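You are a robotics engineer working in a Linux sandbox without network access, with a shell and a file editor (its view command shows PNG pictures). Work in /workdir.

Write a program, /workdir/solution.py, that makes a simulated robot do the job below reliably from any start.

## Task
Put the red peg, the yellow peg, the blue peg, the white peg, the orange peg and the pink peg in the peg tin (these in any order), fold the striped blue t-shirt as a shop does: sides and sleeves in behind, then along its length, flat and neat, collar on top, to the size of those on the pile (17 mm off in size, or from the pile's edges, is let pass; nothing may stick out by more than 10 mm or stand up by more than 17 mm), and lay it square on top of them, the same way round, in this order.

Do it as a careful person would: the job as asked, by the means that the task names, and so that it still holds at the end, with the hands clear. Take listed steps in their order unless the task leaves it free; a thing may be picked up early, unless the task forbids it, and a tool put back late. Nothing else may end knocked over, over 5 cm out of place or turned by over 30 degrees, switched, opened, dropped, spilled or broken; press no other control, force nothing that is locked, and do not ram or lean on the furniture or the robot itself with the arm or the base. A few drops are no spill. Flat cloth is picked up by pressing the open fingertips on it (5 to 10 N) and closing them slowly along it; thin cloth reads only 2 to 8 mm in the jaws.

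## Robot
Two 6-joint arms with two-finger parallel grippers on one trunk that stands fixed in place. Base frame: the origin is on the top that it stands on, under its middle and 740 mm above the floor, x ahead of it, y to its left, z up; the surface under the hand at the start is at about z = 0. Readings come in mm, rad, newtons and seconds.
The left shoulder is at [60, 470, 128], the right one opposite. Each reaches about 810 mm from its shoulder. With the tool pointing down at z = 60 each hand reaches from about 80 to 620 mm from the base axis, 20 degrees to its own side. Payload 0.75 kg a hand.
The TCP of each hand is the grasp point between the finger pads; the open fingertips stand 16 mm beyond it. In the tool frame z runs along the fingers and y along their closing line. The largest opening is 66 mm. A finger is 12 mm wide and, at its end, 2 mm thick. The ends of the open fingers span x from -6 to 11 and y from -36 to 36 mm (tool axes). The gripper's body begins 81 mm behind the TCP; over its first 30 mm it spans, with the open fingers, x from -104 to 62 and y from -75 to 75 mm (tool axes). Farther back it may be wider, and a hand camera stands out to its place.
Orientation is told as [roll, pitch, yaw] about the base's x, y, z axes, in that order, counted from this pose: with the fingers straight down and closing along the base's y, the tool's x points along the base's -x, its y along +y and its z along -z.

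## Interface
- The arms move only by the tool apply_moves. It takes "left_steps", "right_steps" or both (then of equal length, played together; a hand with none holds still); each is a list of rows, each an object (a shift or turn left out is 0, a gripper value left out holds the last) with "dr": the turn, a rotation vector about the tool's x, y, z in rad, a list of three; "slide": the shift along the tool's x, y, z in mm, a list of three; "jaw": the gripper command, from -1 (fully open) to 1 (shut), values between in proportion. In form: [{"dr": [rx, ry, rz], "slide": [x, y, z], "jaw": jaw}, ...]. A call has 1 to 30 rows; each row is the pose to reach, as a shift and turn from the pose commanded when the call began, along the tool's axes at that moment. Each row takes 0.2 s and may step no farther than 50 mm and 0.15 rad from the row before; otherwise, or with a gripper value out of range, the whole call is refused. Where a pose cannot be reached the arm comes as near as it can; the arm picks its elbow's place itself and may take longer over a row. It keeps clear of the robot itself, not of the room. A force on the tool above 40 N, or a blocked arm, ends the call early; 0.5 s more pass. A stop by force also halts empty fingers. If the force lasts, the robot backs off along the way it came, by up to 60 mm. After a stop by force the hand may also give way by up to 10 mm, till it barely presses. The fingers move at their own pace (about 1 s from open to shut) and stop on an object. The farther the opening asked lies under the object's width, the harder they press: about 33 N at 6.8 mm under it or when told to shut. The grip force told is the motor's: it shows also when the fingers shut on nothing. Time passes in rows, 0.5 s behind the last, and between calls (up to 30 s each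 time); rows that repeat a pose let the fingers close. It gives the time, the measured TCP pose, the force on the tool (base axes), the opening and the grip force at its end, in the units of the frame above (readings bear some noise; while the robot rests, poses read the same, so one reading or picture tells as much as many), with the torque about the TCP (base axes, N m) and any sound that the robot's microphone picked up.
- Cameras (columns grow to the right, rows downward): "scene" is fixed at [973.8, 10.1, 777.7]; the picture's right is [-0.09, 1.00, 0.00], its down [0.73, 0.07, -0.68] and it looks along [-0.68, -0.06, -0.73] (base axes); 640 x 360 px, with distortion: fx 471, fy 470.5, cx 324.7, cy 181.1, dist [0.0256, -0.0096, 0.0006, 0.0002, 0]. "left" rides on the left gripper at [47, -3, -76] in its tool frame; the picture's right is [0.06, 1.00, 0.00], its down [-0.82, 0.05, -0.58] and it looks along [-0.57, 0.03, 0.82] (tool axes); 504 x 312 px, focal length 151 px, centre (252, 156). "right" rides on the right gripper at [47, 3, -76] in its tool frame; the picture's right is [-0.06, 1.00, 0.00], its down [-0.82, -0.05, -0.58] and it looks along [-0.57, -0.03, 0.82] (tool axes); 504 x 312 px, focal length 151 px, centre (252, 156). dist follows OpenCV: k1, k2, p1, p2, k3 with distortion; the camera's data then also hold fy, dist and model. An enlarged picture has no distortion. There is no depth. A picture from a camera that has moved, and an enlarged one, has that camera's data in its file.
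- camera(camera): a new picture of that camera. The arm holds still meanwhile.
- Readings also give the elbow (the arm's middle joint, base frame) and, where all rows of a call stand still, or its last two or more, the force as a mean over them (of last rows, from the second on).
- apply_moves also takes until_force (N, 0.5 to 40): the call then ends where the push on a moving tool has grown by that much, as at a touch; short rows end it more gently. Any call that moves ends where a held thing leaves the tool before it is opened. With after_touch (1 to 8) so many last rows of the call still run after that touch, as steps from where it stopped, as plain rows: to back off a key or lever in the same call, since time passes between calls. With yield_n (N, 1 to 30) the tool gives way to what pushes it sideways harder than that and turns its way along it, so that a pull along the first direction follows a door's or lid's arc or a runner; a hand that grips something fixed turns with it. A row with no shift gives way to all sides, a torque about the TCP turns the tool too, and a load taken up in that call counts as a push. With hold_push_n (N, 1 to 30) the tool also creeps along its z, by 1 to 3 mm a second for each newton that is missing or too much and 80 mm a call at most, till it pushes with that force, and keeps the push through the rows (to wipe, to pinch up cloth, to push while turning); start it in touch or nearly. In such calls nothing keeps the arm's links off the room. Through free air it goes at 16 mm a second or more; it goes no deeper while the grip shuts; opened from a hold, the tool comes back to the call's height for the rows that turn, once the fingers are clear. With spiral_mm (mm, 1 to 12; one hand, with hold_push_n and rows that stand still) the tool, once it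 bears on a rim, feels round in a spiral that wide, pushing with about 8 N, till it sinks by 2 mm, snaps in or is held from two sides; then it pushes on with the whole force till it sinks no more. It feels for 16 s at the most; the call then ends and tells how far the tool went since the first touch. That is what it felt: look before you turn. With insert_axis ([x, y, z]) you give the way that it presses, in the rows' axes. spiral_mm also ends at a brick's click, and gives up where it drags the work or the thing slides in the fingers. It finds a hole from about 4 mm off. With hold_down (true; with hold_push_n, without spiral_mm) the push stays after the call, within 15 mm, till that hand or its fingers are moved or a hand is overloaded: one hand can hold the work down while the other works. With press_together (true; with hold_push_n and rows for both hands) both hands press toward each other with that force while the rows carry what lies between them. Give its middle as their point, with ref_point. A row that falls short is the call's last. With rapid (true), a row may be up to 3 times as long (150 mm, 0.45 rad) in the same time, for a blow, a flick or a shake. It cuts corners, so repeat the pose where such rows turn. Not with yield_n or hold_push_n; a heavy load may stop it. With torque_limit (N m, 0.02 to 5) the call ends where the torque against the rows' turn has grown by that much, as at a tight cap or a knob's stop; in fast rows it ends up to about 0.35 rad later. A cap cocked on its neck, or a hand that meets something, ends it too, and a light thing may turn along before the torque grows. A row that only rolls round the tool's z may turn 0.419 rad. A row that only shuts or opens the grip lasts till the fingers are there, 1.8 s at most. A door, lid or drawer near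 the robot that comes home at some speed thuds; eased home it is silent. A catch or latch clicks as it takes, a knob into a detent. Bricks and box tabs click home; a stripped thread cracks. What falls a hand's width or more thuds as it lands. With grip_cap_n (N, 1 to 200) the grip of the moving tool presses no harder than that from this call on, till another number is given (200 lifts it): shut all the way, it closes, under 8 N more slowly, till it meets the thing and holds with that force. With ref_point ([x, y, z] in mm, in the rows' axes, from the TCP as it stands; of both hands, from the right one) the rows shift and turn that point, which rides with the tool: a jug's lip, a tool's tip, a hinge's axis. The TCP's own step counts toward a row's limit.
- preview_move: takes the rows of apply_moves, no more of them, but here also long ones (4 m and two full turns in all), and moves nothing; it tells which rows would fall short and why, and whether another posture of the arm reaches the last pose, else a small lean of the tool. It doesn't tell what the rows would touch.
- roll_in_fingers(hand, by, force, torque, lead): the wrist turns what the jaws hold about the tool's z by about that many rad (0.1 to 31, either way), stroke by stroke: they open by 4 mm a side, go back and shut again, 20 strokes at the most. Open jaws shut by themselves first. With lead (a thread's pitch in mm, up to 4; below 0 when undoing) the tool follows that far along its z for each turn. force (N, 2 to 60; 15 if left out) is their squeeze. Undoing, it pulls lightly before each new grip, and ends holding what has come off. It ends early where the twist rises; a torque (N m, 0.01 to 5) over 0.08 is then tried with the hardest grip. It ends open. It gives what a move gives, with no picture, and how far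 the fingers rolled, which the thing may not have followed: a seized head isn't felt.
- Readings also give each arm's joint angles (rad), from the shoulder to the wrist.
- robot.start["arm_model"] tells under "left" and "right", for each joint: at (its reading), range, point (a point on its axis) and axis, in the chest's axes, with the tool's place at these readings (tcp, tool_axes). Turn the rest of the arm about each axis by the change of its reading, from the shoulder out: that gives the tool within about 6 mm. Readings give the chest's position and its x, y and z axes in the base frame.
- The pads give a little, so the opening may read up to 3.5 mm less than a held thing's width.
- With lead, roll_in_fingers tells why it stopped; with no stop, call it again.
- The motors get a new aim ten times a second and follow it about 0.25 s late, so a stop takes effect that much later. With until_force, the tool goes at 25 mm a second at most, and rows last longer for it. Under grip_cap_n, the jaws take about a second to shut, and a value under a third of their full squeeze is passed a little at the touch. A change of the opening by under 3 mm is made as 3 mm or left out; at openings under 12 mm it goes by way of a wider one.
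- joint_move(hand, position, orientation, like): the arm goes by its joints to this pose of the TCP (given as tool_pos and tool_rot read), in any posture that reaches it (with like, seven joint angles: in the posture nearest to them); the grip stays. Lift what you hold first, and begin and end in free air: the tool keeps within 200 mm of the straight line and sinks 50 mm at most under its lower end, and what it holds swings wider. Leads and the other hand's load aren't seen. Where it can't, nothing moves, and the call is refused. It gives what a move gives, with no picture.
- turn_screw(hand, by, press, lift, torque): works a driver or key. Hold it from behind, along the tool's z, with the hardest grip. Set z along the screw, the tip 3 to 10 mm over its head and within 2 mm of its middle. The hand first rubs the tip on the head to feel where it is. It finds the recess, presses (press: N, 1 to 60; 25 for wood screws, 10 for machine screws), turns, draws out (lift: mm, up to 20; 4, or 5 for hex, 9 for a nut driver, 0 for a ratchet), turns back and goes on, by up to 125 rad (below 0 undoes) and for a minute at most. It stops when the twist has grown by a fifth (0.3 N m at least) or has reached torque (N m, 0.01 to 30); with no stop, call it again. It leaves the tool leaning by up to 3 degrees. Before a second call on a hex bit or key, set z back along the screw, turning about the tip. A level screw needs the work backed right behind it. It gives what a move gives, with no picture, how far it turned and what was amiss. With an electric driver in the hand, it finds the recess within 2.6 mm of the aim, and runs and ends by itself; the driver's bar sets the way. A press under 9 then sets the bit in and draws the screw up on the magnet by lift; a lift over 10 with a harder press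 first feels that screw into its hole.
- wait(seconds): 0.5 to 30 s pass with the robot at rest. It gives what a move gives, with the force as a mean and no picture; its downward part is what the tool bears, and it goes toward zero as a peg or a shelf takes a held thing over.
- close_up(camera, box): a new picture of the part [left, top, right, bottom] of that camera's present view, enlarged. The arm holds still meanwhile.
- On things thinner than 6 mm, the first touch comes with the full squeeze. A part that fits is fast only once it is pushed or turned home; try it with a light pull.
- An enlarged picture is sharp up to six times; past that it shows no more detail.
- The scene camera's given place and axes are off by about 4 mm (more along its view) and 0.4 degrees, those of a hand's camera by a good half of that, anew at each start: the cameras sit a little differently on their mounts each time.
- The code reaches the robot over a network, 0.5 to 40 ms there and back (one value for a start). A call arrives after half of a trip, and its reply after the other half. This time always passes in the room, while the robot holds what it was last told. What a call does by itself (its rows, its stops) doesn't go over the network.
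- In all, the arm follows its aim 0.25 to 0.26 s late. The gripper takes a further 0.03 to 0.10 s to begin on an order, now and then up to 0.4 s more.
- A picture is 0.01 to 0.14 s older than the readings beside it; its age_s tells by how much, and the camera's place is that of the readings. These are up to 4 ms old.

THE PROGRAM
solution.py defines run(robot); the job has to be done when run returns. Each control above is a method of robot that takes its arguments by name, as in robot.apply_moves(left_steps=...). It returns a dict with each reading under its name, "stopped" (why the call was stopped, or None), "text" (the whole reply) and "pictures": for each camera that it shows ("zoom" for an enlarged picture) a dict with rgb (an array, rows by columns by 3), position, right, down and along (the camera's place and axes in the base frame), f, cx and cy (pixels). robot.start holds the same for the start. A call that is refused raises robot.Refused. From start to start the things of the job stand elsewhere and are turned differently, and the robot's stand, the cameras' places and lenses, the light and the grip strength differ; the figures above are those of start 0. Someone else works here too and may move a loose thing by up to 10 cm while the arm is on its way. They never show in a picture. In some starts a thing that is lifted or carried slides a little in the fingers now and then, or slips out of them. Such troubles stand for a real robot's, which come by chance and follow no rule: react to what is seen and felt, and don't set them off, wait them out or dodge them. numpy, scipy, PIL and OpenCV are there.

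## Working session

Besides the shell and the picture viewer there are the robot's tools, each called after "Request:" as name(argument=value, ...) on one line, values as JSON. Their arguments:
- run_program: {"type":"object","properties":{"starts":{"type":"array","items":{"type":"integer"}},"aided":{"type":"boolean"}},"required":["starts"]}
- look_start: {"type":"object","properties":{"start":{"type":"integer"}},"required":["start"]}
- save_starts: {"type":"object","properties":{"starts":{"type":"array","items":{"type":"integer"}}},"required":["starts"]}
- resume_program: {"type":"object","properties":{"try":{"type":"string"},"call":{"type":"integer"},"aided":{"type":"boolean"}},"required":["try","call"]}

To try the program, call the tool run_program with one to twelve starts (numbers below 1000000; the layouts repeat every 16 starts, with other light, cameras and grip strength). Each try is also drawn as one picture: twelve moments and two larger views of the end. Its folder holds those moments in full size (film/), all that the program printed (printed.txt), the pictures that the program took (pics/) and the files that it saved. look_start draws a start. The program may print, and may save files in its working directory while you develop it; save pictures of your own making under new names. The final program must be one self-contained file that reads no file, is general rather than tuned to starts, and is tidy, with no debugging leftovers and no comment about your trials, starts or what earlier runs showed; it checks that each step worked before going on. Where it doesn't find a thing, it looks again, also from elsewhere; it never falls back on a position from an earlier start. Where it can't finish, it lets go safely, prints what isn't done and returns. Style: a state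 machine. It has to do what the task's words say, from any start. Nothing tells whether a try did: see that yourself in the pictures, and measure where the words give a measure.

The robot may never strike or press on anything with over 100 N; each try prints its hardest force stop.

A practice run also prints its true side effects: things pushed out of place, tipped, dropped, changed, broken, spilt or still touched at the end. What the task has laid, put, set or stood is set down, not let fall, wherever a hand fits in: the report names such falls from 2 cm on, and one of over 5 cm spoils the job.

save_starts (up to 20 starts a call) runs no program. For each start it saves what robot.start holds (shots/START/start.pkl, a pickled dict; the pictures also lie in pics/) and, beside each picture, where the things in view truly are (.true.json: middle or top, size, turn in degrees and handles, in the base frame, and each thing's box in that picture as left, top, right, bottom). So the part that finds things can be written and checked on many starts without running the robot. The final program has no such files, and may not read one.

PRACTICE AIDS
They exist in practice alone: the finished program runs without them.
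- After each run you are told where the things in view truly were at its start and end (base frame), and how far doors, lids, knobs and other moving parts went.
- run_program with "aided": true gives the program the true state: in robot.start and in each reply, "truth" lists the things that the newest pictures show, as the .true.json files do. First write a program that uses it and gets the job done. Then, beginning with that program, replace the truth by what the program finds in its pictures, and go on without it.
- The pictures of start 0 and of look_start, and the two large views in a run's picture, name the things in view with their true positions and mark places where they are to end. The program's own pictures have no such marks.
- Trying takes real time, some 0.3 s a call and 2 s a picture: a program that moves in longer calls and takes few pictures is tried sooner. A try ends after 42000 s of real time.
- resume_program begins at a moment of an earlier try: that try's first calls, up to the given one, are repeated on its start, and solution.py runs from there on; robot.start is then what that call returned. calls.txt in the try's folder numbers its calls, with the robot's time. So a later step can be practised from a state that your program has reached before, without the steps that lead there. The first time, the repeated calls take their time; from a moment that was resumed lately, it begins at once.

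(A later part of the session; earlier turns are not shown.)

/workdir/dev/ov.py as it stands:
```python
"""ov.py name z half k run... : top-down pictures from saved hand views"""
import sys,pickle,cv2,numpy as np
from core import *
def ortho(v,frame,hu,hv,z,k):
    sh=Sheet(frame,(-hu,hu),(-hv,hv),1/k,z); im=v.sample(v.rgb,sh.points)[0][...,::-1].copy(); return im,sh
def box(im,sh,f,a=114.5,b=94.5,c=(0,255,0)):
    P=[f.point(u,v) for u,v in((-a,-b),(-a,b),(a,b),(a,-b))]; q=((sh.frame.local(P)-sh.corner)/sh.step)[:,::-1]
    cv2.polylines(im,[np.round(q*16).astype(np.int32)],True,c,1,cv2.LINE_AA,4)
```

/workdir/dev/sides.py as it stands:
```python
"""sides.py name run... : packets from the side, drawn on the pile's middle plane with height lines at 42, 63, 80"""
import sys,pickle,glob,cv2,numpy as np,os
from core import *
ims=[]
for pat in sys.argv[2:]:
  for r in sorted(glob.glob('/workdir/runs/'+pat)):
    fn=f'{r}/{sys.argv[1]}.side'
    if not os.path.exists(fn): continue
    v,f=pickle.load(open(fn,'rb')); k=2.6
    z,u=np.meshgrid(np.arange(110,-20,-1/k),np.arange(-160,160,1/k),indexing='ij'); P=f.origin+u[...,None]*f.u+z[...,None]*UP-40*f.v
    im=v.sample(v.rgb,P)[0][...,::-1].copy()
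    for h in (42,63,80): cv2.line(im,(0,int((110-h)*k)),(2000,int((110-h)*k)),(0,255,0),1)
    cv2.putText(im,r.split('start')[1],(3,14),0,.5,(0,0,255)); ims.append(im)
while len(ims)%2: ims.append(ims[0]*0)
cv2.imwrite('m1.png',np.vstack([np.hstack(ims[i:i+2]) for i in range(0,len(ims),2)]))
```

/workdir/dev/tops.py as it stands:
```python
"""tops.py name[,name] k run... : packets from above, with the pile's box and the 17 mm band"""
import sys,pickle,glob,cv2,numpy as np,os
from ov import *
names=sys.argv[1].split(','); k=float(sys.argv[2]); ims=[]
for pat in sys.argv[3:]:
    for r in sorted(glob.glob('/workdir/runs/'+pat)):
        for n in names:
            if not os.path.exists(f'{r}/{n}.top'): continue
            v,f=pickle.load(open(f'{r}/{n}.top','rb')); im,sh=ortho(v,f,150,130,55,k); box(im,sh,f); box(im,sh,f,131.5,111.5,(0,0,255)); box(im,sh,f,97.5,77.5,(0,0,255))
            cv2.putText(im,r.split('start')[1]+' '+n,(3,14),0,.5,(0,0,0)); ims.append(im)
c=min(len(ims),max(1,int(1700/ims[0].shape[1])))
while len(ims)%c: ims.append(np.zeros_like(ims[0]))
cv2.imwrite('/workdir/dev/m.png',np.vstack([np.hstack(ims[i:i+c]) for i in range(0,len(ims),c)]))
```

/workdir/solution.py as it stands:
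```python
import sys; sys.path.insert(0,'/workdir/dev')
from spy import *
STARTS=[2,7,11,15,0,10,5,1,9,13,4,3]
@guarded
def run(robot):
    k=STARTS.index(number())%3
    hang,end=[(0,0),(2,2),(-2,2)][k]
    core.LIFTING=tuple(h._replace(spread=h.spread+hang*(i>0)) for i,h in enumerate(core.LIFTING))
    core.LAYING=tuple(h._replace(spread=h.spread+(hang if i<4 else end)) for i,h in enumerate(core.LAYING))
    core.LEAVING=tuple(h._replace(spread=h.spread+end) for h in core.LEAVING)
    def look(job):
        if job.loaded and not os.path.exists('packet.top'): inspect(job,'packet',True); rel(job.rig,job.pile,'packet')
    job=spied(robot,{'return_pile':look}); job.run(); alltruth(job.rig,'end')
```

```bash
cd /workdir/runs; for s in 2 15 5 13 7 0 1 4 11 10 9 3; do echo -n "$s: "; grep -E "measure_strip" 021_start$s/log.txt | awk '{printf "%s %s ",$3,$4}'; grep -E "shut" 021_start$s/log.txt | tail -2 | sed -E 's/.*w=//' | tr '\n' ' '; grep -m1 measure_packet 021_start$s/log.txt | sed 's/.*packet//' | tr '\n' ' '; grep -E " R packet" 021_start$s/log.txt | sed 's/R packet//'; done; cd ../dev; python3 tops.py packet 1.05 021_start{2,15,5,13,7,0,1,4,11,10,9,3}; python3 sides.py packet 021_start{2,15,5,13,7,0,1,4,11,10,9,3}; python3 - <<'E'
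import cv2,numpy as np
a=cv2.imread('/workdir/dev/m1.png'); h=a.shape[0]//6; w=a.shape[1]//2
t=[cv2.resize(a[i*h:(i+1)*h,j*w:(j+1)*w],None,fx=.655,fy=.655,interpolation=cv2.INTER_AREA) for i in range(6) for j in range(2)]
s=np.vstack([np.hstack(t[i:i+3]) for i in range(0,12,3)]); m=cv2.imread('/workdir/dev/m.png'); W=max(s.shape[1],m.shape[1])
cv2.imwrite('/workdir/dev/m.png',np.vstack([np.pad(x,((0,0),(0,W-x.shape[1]),(0,0))) for x in (m,s)]))
E
```

```text
2: 422.0 163.0 5.9 6.4  [ 2.5 -1.5  7.5 -6.5]    top 76.0 own [[-80, -41, 55], [-87, 14, 48], [-56, -46, 60], [-65, 36, 61]] neck [-109, -13, 43] cor [[102, -81], [103, 65], [-98, 85], [-105, -102]]
15: 422.0 175.0 7.2 5.9  [ 6.5 -5.5  1.5 14.5]    top 76.0 own [[-108, -51, 52], [-107, 53, 49], [-57, -28, 47], [-45, 50, 55]] neck [-111, 7, 45] cor [[94, -87], [100, 73], [-96, 106], [-96, -98]]
5: 417.0 173.0 6.2 7.2  [ 1.5 -2.5  4.5 -7.5]    top 78.0 own [[-97, -39, 51], [-101, 20, 51], [-51, -25, 54], [-50, 39, 61]] neck [-105, -19, 51] cor [[98, -84], [94, 78], [-100, 79], [-92, -102]]
13: 421.0 169.0 6.3 6.6  [ 4.5 -2.5 -5.5  9.5]    top 80.0 own [[-74, -23, 56], [-87, 10, 49], [-60, -44, 56], [-35, 65, 55]] neck [-117, 4, 51] cor [[100, 76], [-98, 95], [-107, -81], [96, -85]]
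7: 423.5 173.0 5.0 7.0  [ 3.5 -8.5 -0.5 13.5]    top 80.0 own [[-98, -29, 48], [-104, 52, 49], [-69, -18, 49], [-46, 48, 56]] neck [-108, 4, 47] cor [[93, -85], [100, 78], [-94, 103], [-99, -96]]
0: 420.5 170.0 5.3 5.3  [ 0.5 -1.5  0.5 10.5]    top 79.0 own [[-69, -23, 51], [-93, 22, 51], [-63, -31, 59], [-41, 53, 57]] neck [-109, 7, 43] cor [[90, -88], [98, 75], [-98, 101], [-103, -86]]
1: 421.5 178.0 6.4 7.4  [0.5 0.5 6.5 1.5]    top 75.0 own [[-112, -49, 54], [-105, 23, 53], [-49, -9, 47], [-51, 41, 59]] neck [-109, 8, 54] cor [[89, -84], [95, 92], [-101, 96], [-103, -92]]
4: 419.0 177.5 6.0 4.6  [ 4.5 -1.5  3.5 -4.5]    top 80.0 own [[-86, -49, 53], [-83, 11, 54], [-38, -3, 48], [-21, 52, 64]] neck [-97, -11, 53] cor [[110, -85], [107, 86], [-94, 78], [-85, -96]]
11: 417.0 176.0 6.1 7.2  [-3.5 -0.5  3.5  0.5]    top 79.0 own [[-89, -32, 51], [-98, 23, 49], [-34, -11, 53], [-30, 60, 60]] neck [-101, 2, 51] cor [[94, -88], [94, 93], [-95, 94], [-103, -81]]
10: 420.0 177.0 6.5 6.8  [-0.5  1.5  4.5  9.5]    top 80.0 own [[-81, -38, 53], [-93, 39, 47], [-59, -29, 54], [-31, 46, 55]] neck [-104, -10, 43] cor [[97, -91], [106, 78], [-87, 105], [-100, -88]]
9: 419.0 172.0 7.8 7.2  [ 0.5 -6.5  4.5 -7.5]    top 79.0 own [[-85, -34, 51], [-95, 40, 46], [-54, -23, 49], [-36, 54, 74]] neck [-106, -8, 43] cor [[103, -82], [97, 83], [-100, 79], [-99, -97]]
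3: 416.5 176.0 7.1 7.4  [-5.5  4.5 -0.5  9.5]    top 83.0 own [[-74, -39, 58], [-97, 55, 49], [-44, -47, 58], [-25, 48, 55]] neck [-101, 4, 43] cor [[100, -87], [105, 82], [-98, 94], [-91, -92]]
```

View /workdir/dev/m.png

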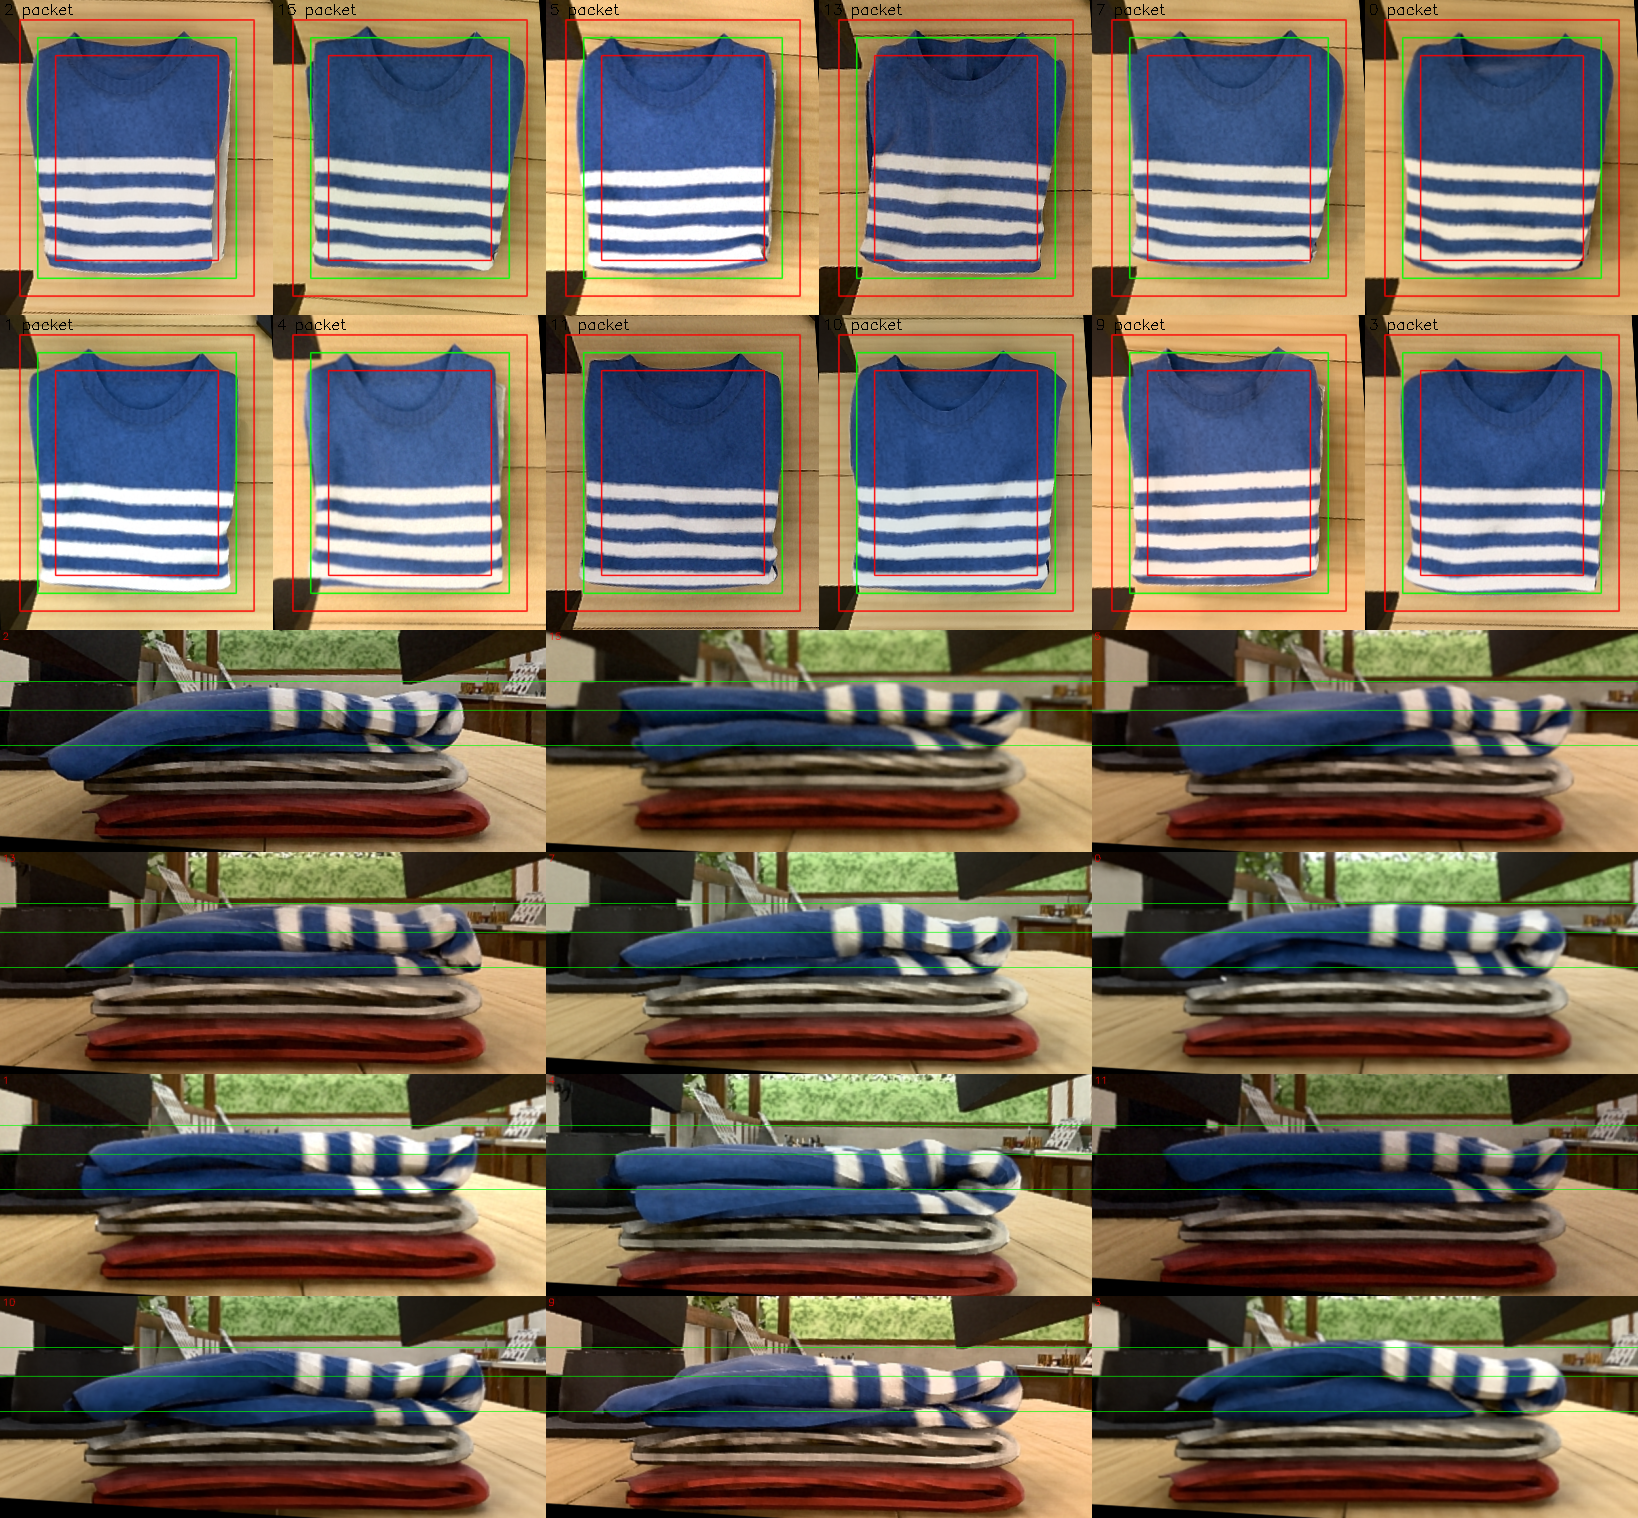

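```bash
cd /workdir/dev && ls -la . parts && wc -l parts/*.py && cat build.py
```

```text
.:
total 8876
drwxr-xr-x 5 agent agent    4096 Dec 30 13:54 .
drwxr-xr-x 7 agent agent    4096 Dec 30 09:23 ..
drwxr-xr-x 2 agent agent    4096 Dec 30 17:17 __pycache__
-rw-r--r-- 1 agent agent     309 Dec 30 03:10 build.py
drwxr-xr-x 2 agent agent    4096 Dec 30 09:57 cache
-rw-r--r-- 1 agent agent    1605 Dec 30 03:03 cal1.py
-rw-r--r-- 1 agent agent   82589 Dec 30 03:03 cal12.pkl
-rw-r--r-- 1 agent agent   82530 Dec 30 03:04 cal15.pkl
-rw-r--r-- 1 agent agent    1813 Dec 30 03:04 cal2.py
-rw-r--r-- 1 agent agent   82647 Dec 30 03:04 cal28.pkl
-rw-r--r-- 1 agent agent    1505 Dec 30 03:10 cal3.py
-rw-r--r-- 1 agent agent   82634 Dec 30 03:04 cal7.pkl
-rw-r--r-- 1 agent agent   64455 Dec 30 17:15 core.py
-rw-r--r-- 1 agent agent     384 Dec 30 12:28 data.py
-rw-r--r-- 1 agent agent    3115 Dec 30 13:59 dry.py
-rw-r--r-- 1 agent agent    1239 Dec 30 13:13 dry2.py
-rw-r--r-- 1 agent agent     821 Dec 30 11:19 hang.py
-rw-r--r-- 1 agent agent    4583 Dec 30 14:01 harness.py
-rw-r--r-- 1 agent agent     516 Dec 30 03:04 kin.py
-rw-r--r-- 1 agent agent    3979 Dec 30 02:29 lib0.py
-rw-r--r-- 1 agent agent 3614259 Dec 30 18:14 m.png
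-rw-r--r-- 1 agent agent  803829 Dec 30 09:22 m0.png
-rw-r--r-- 1 agent agent 4084153 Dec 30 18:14 m1.png
-rw-r--r-- 1 agent agent    1010 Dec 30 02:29 mont.py
-rw-r--r-- 1 agent agent     779 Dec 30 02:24 ortho.py
-rw-r--r-- 1 agent agent     502 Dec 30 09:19 ov.py
drwxr-xr-x 2 agent agent    4096 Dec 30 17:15 parts
-rw-r--r-- 1 agent agent    2838 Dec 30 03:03 reg.py
-rw-r--r-- 1 agent agent    1991 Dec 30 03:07 sag.py
-rw-r--r-- 1 agent agent     628 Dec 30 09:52 shots.py
-rw-r--r-- 1 agent agent     849 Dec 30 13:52 sides.py
-rw-r--r-- 1 agent agent    4232 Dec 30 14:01 spy.py
-rw-r--r-- 1 agent agent     800 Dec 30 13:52 strips.py
-rw-r--r-- 1 agent agent     375 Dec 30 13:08 sub.py
-rw-r--r-- 1 agent agent    1400 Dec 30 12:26 t1.py
-rw-r--r-- 1 agent agent    1049 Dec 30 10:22 t2.py
-rw-r--r-- 1 agent agent    1211 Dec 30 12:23 t3.py
-rw-r--r-- 1 agent agent     661 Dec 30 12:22 t4.py
-rw-r--r-- 1 agent agent    1092 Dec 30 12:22 t5.py
-rw-r--r-- 1 agent agent     628 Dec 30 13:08 t6.py
-rw-r--r-- 1 agent agent     578 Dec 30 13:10 t7.py
-rw-r--r-- 1 agent agent     445 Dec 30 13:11 t8.py
-rw-r--r-- 1 agent agent     662 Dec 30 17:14 t9.py
-rw-r--r-- 1 agent agent    1556 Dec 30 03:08 tmpl.py
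-rw-r--r-- 1 agent agent    1223 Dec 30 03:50 top.py
-rw-r--r-- 1 agent agent     836 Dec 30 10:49 tops.py
-rw-r--r-- 1 agent agent     808 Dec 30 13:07 vw.py

parts:
total 92
drwxr-xr-x 2 agent agent  4096 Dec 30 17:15 .
drwxr-xr-x 5 agent agent  4096 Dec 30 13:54 ..
-rw-r--r-- 1 agent agent  2426 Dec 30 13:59 10_head.py
-rw-r--r-- 1 agent agent 10902 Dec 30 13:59 20_arm.py
-rw-r--r-- 1 agent agent  5639 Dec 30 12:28 30_view.py
-rw-r--r-- 1 agent agent  5361 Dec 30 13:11 40_shirt.py
-rw-r--r-- 1 agent agent  7489 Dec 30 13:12 45_things.py
-rw-r--r-- 1 agent agent  1849 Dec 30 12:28 50_survey.py
-rw-r--r-- 1 agent agent  3005 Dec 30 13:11 52_pegs.py
-rw-r--r-- 1 agent agent  4807 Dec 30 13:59 55_pile.py
-rw-r--r-- 1 agent agent  3199 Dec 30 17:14 60_strip.py
-rw-r--r-- 1 agent agent  4939 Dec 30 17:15 65_fold.py
-rw-r--r-- 1 agent agent 14839 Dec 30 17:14 80_job.py
   84 parts/10_head.py
  231 parts/20_arm.py
  104 parts/30_view.py
   96 parts/40_shirt.py
  146 parts/45_things.py
   42 parts/50_survey.py
   69 parts/52_pegs.py
   79 parts/55_pile.py
   65 parts/60_strip.py
   92 parts/65_fold.py
  303 parts/80_job.py
 1311 total
import glob,sys
src=''.join(open(f).read() for f in sorted(glob.glob('/workdir/dev/parts/*.py')))
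open('/workdir/dev/core.py','w').write(src)
if len(sys.argv)>1:
    extra=''.join('\n\n'+open('/workdir/dev/'+f).read() for f in sys.argv[1:] if f!='final')
    open('/workdir/solution.py','w').write(src+extra)
```

```bash
cd /workdir/dev && cat parts/10_head.py parts/20_arm.py
```

```text
"""Puts six pegs in their tin, folds a t-shirt and lays it on the pile."""
from collections import Counter, namedtuple

import cv2
import numpy as np
from scipy.optimize import least_squares
from scipy.spatial.transform import Rotation

# Lengths are in mm, in the base frame. A hand's pose is that of its fingertips.

UP = np.array([0.0, 0.0, 1.0])
FINGERS_DOWN = np.diag([-1.0, 1.0, -1.0])
SHOULDERS = {"left": np.array([60.0, 470.0, 128.0]), "right": np.array([60.0, -470.0, 128.0])}
UPPER_ARM, FOREARM, HAND, TIP = 305.9, 300.1, 216.0, 16.0
MOST_STRETCH = 584.0
MOST_BEND, MOST_ROLL = 2.1, 2.85       # of the wrist, in rad
FULL_OPENING = 66.0

Pose = namedtuple("Pose", "p R")
Step = namedtuple("Step", "pose opening press", defaults=(None, 0.0))


class Trouble(Exception):
    """A step of the job did not work."""


def turn(vector):
    return Rotation.from_rotvec(vector).as_matrix()


def turn_between(a, b):
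    return Rotation.from_matrix(b @ a.T).as_rotvec()


def heading(degrees):
    return np.array([np.cos(np.radians(degrees)), np.sin(np.radians(degrees)), 0.0])


def bearing(vector):
    return float(np.degrees(np.arctan2(vector[1], vector[0])))


def wrap(degrees, period=360.0):
    return (degrees + period / 2) % period - period / 2


def at(point, z):
    return np.array([point[0], point[1], z], float)


def attitude(yaw, lean=0.0, toward=None):
    """Fingers down, turned by yaw, then leaning their tips toward a bearing (default: yaw)."""
    axis = np.cross(heading(yaw if toward is None else toward), UP)
    return turn(np.radians(lean) * axis) @ turn(np.radians(yaw) * UP) @ FINGERS_DOWN


def raised(pose, by):
    return Pose(pose.p + by * UP, pose.R)


def at_height(pose, z):
    return Pose(at(pose.p, z), pose.R)


def blend(a, b, t):
    return Pose(a.p + t * (b.p - a.p), turn(t * turn_between(a.R, b.R)) @ a.R)


class Frame:
    """A place and a bearing on the table."""

    def __init__(self, origin, yaw):
        self.origin, self.yaw = at(origin, 0.0), float(yaw)
        self.u, self.v = heading(yaw), heading(yaw + 90)

    def point(self, u, v, z=0.0):
        return self.origin + u * self.u + v * self.v + z * UP

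    def local(self, points):
        d = np.asarray(points, float)[..., :2] - self.origin[:2]
        return np.stack([d @ self.u[:2], d @ self.v[:2]], -1)

    def moved(self, u=0.0, v=0.0, yaw=0.0):
        return Frame(self.point(u, v), self.yaw + yaw)


# ---------------------------------------------------------------- the arms

class Arm:
    """One arm's model: the errors of its readings, its sag and its friction."""

    COMPLIANCE = np.array([9.2, 6.5, 8.6, 15.0, 18.0, 50.0]) * 1e-6     # rad per N mm
    FRICTION = np.array([4.0, 11.0, 10.0, 3.0, 3.0, 6.0]) * 1e-3        # rad of lag

    def __init__(self, side):
        self.side, self.shoulder = side, SHOULDERS[side]
        self.offsets, self.shift, self.mount = np.zeros(6), np.zeros(3), np.zeros(6)
        self.lag = np.zeros(6)
        self.trim = np.zeros(6)
        self.aim = self.goal = None

    def skeleton(self, pose):
        """The six joint axes and a point on each, elbow up."""
        wrist = pose.p - HAND * pose.R[:, 2]
        span = wrist - self.shoulder
        length = min(np.linalg.norm(span), UPPER_ARM + FOREARM - 1.0)
        out = heading(bearing(span))
        rise = np.arctan2(span[2], span @ out) + np.arccos(
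            (UPPER_ARM ** 2 + length ** 2 - FOREARM ** 2) / (2 * UPPER_ARM * length))
        elbow = self.shoulder + UPPER_ARM * (np.cos(rise) * out + np.sin(rise) * UP)
        across, along = np.cross(UP, out), (wrist - elbow) / np.linalg.norm(wrist - elbow)
        pitch = np.cross(along, pose.R[:, 2])
        pitch /= max(np.linalg.norm(pitch), 1e-6)
        return (np.array([UP, across, across, along, pitch, pose.R[:, 2]]),
                np.array([self.shoulder, self.shoulder, elbow, wrist, wrist, wrist]))

    def jacobian(self, pose, point=None):
        axes, pivots = self.skeleton(pose)
        return np.hstack([np.cross(axes, (pose.p if point is None else point) - pivots), axes]).T

    def bent(self, pose, angles):
        """The pose after each joint has turned by a further small angle."""
        p, R = pose
        for axis, pivot, angle in list(zip(*self.skeleton(pose), angles))[::-1]:
            step = turn(axis * angle)
            p, R = pivot + step @ (p - pivot), step @ R
        return Pose(p, R)

    def stretch(self, pose):
        return np.linalg.norm(pose.p - HAND * pose.R[:, 2] - self.shoulder)

    def wrist(self, pose):
        """How far the wrist is bent, and how far it is rolled."""
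        along, pitch, fingers = self.skeleton(pose)[0][3:]
        return np.arccos(np.clip([along @ fingers, pitch @ pose.R[:, 1]], -1, 1))

    def within_reach(self, pose):
        """The pose, with the fingers turned away from the shoulder as far as arm and wrist demand."""
        span = pose.p - self.shoulder
        length = np.linalg.norm(span)
        allowed = np.arccos(np.clip((length ** 2 + HAND ** 2 - MOST_STRETCH ** 2) / (2 * HAND * length), -1, 1))
        excess = np.arccos(np.clip(pose.R[:, 2] @ span / length, -1, 1)) - allowed
        axis = np.cross(pose.R[:, 2], span)
        axis /= np.linalg.norm(axis)
        pose = Pose(pose.p, turn(max(excess, 0.0) * axis) @ pose.R)
        for _ in range(3):
            pose = Pose(pose.p, turn(max(self.wrist(pose)[0] - MOST_BEND, 0.0) * axis) @ pose.R)
        return pose

    def truly(self, read):
        p, R = self.bent(read, self.offsets)
        return Pose(p + self.shift, R)

    def as_read(self, true):
        read = true
        for _ in range(3):
            p, R = self.truly(read)
            read = Pose(read.p + true.p - p, true.R @ R.T @ read.R)
        return read

    def camera(self, read, view):
        """A view of this hand's camera, put where the camera truly is."""
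        true = self.truly(read)
        back = true.R @ read.R.T
        position = true.p + back @ (view.position - read.p) + true.R @ self.mount[:3]
        return view.placed(position, turn(true.R @ self.mount[3:]) @ back @ view.axes)

    def sag(self, pose):
        axes, pivots = self.skeleton(pose)
        lever = lambda joint, arm: -axes[joint] @ np.cross(arm, UP)
        upper, fore, hand = pivots[2] - pivots[1], pivots[3] - pivots[2], 100 * pose.R[:, 2]
        return 1e-6 * np.array([
            0.0,
            2000 + 42.4 * lever(1, upper) + 23.7 * lever(1, fore) + 45 * lever(1, hand),
            4500 + 7.0 * lever(2, fore) + 62 * lever(2, hand),
            180 * lever(3, hand), 90 * lever(4, hand), 0.0])

    def advance(self, step):
        """The pose to command so that the fingertips come to this step's pose and press."""
        pose = self.within_reach(step.pose)
        read = self.as_read(pose)
        jacobian = self.jacobian(read)
        way = np.r_[pose.p - self.goal.p, turn_between(self.goal.R, pose.R)]
        rates = np.linalg.solve(jacobian.T @ jacobian + 1e-3 * np.eye(6), jacobian.T @ way)
        self.lag = np.clip(self.lag + rates / 0.006, -1.0, 1.0)
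        self.goal = pose
        load = self.COMPLIANCE * (jacobian[:3].T @ (-step.press * UP))
        p, R = self.bent(read, self.FRICTION * self.lag - self.sag(read) + load)
        return Pose(p + self.trim[:3], turn(self.trim[3:]) @ R)


def as_row(origin, pose, opening):
    row = {"slide": (origin.R.T @ (pose.p - origin.p)).tolist(),
           "dr": Rotation.from_matrix(origin.R.T @ pose.R).as_rotvec().tolist()}
    if opening is not None:
        row["jaw"] = float(np.clip(1 - 2 * opening / FULL_OPENING, -1, 1))
    return row


class Rig:
    """Moves the hands through true poses and takes their pictures."""

    def __init__(self, robot):
        self.robot, self.reply = robot, robot.start
        self.arms = {side: Arm(side) for side in SHOULDERS}
        for side in self.arms:
            self.resync(side)

    def read(self, side):
        R = Rotation.from_euler("xyz", self.reply[side + "_tool_rot"]).as_matrix() @ FINGERS_DOWN
        return Pose(np.array(self.reply[side + "_tool_pos"], float) + TIP * R[:, 2], R)

    def pose(self, side):
        return self.arms[side].truly(self.read(side))

    def goal(self, side):
        return self.arms[side].goal

    def width(self, side):
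        return float(self.reply[side + "_gripper_width"])

    def resync(self, side):
        """Works the commanded pose out of the readings, where it is not known."""
        arm, read = self.arms[side], self.read(side)
        axes, pivots = arm.skeleton(read)
        torques = np.cross(axes, pivots[3] - pivots) @ np.array(self.reply[side + "_contact_force"])
        arm.aim = arm.bent(read, -arm.sag(read) - arm.COMPLIANCE * torques)
        arm.goal = arm.truly(read)

    def jump(self, side, pose):
        """Goes by the joints to a pose in free air; the commanded pose is then known exactly."""
        arm = self.arms[side]
        arm.trim[:] = 0.0
        before, aim = arm.goal, arm.advance(Step(pose))
        angles = Rotation.from_matrix(aim.R @ FINGERS_DOWN).as_euler("xyz")
        try:
            self.reply = self.robot.joint_move(
                hand=side, position=(aim.p - TIP * aim.R[:, 2]).tolist(), orientation=angles.tolist(),
                like=[0.0, 0.0, 0.0, 1.5, 0.0, 1.4, 0.0])
        except self.robot.Refused:
            arm.goal = before
            raise
        arm.aim = aim
        if self.reply["stopped"]:
            self.resync(side)
            raise Trouble(f"the {side} arm was stopped: {self.reply['stopped']}")

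    def play(self, paths, **options):
        """Plays one list of steps for each hand, all of one length, a step to a row where it fits."""
        tool = lambda aim: Pose(aim.p - TIP * aim.R[:, 2], aim.R)
        arms = [self.arms[side] for side in paths]
        rows = [[(tool(arm.aim), None) for arm in arms]]
        for steps in zip(*paths.values()):
            before = [pose for pose, _ in rows[-1]]
            for arm, step in zip(arms, steps):
                arm.aim = arm.advance(step)
            count = int(max(max(np.linalg.norm(tool(arm.aim).p - pose.p) / 48,
                                np.linalg.norm(turn_between(pose.R, arm.aim.R)) / 0.14)
                            for arm, pose in zip(arms, before))) + 1
            rows += [[(blend(pose, tool(arm.aim), (i + 1) / count), step.opening)
                      for arm, pose, step in zip(arms, before, steps)] for i in range(count)]
        for first in range(0, len(rows) - 1, 30):
            origins, *batch = rows[first:first + 31]
            steps = {side + "_steps": [as_row(origins[i][0], *row[i]) for row in batch]
                     for i, side in enumerate(paths)}
            self.reply = self.robot.apply_moves(**steps, **options)
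            if self.reply["stopped"]:
                for side in paths:
                    self.resync(side)
                if "until_force" in options:
                    return
                raise Trouble(f"a move was stopped: {self.reply['stopped']}")
        if any(np.linalg.norm(self.pose(side).p - self.goal(side).p) > 35 + 5 * steps[-1].press
               for side, steps in paths.items()):
            for side in paths:
                self.resync(side)
            raise Trouble("a hand fell short of its goal")

    def line(self, routes, pace=30.0):
        """Steps along straight legs between each hand's waypoints, the hands keeping time."""
        last = {side: self.goal(side) for side in routes}
        paths = {side: [] for side in routes}
        for leg in zip(*routes.values()):
            ends = {side: end if isinstance(end, Step) else Step(end) for side, end in zip(routes, leg)}
            count = max(max(np.linalg.norm(end.pose.p - last[side].p) / pace,
                            np.linalg.norm(turn_between(last[side].R, end.pose.R)) / 0.11)
                        for side, end in ends.items())
            count = max(1, int(np.ceil(count)))
            for side, end in ends.items():
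                paths[side] += [end._replace(pose=blend(last[side], end.pose, (i + 1) / count))
                                for i in range(count)]
                last[side] = end.pose
        return paths

    def go(self, routes, pace=30.0, **options):
        self.play(self.line(routes, pace), **options)

    def travel(self, side, pose):
        """Goes to a pose in free air: by the joints, or else up, across and down."""
        try:
            self.jump(side, pose)
        except self.robot.Refused:
            here = self.goal(side)
            self.go({side: [raised(end, max(0.0, 190.0 - end.p[2])) for end in (here, pose)] + [pose]}, pace=45)

    def picture(self, camera, box=None):
        """A new picture, or an enlarged part of one, with the camera's place as it is told."""
        if box is None:
            return View(self.robot.camera(camera=camera)["pictures"][camera],
                        past_fingers(self.width(camera)) if camera in self.arms else None)
        return View(self.robot.close_up(camera=camera, box=[int(b) for b in box])["pictures"]["zoom"])

    def look(self, side, box=None):
        """A new picture of a hand's camera, from where that truly is."""
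        return self.arms[side].camera(self.read(side), self.picture(side, box))
```

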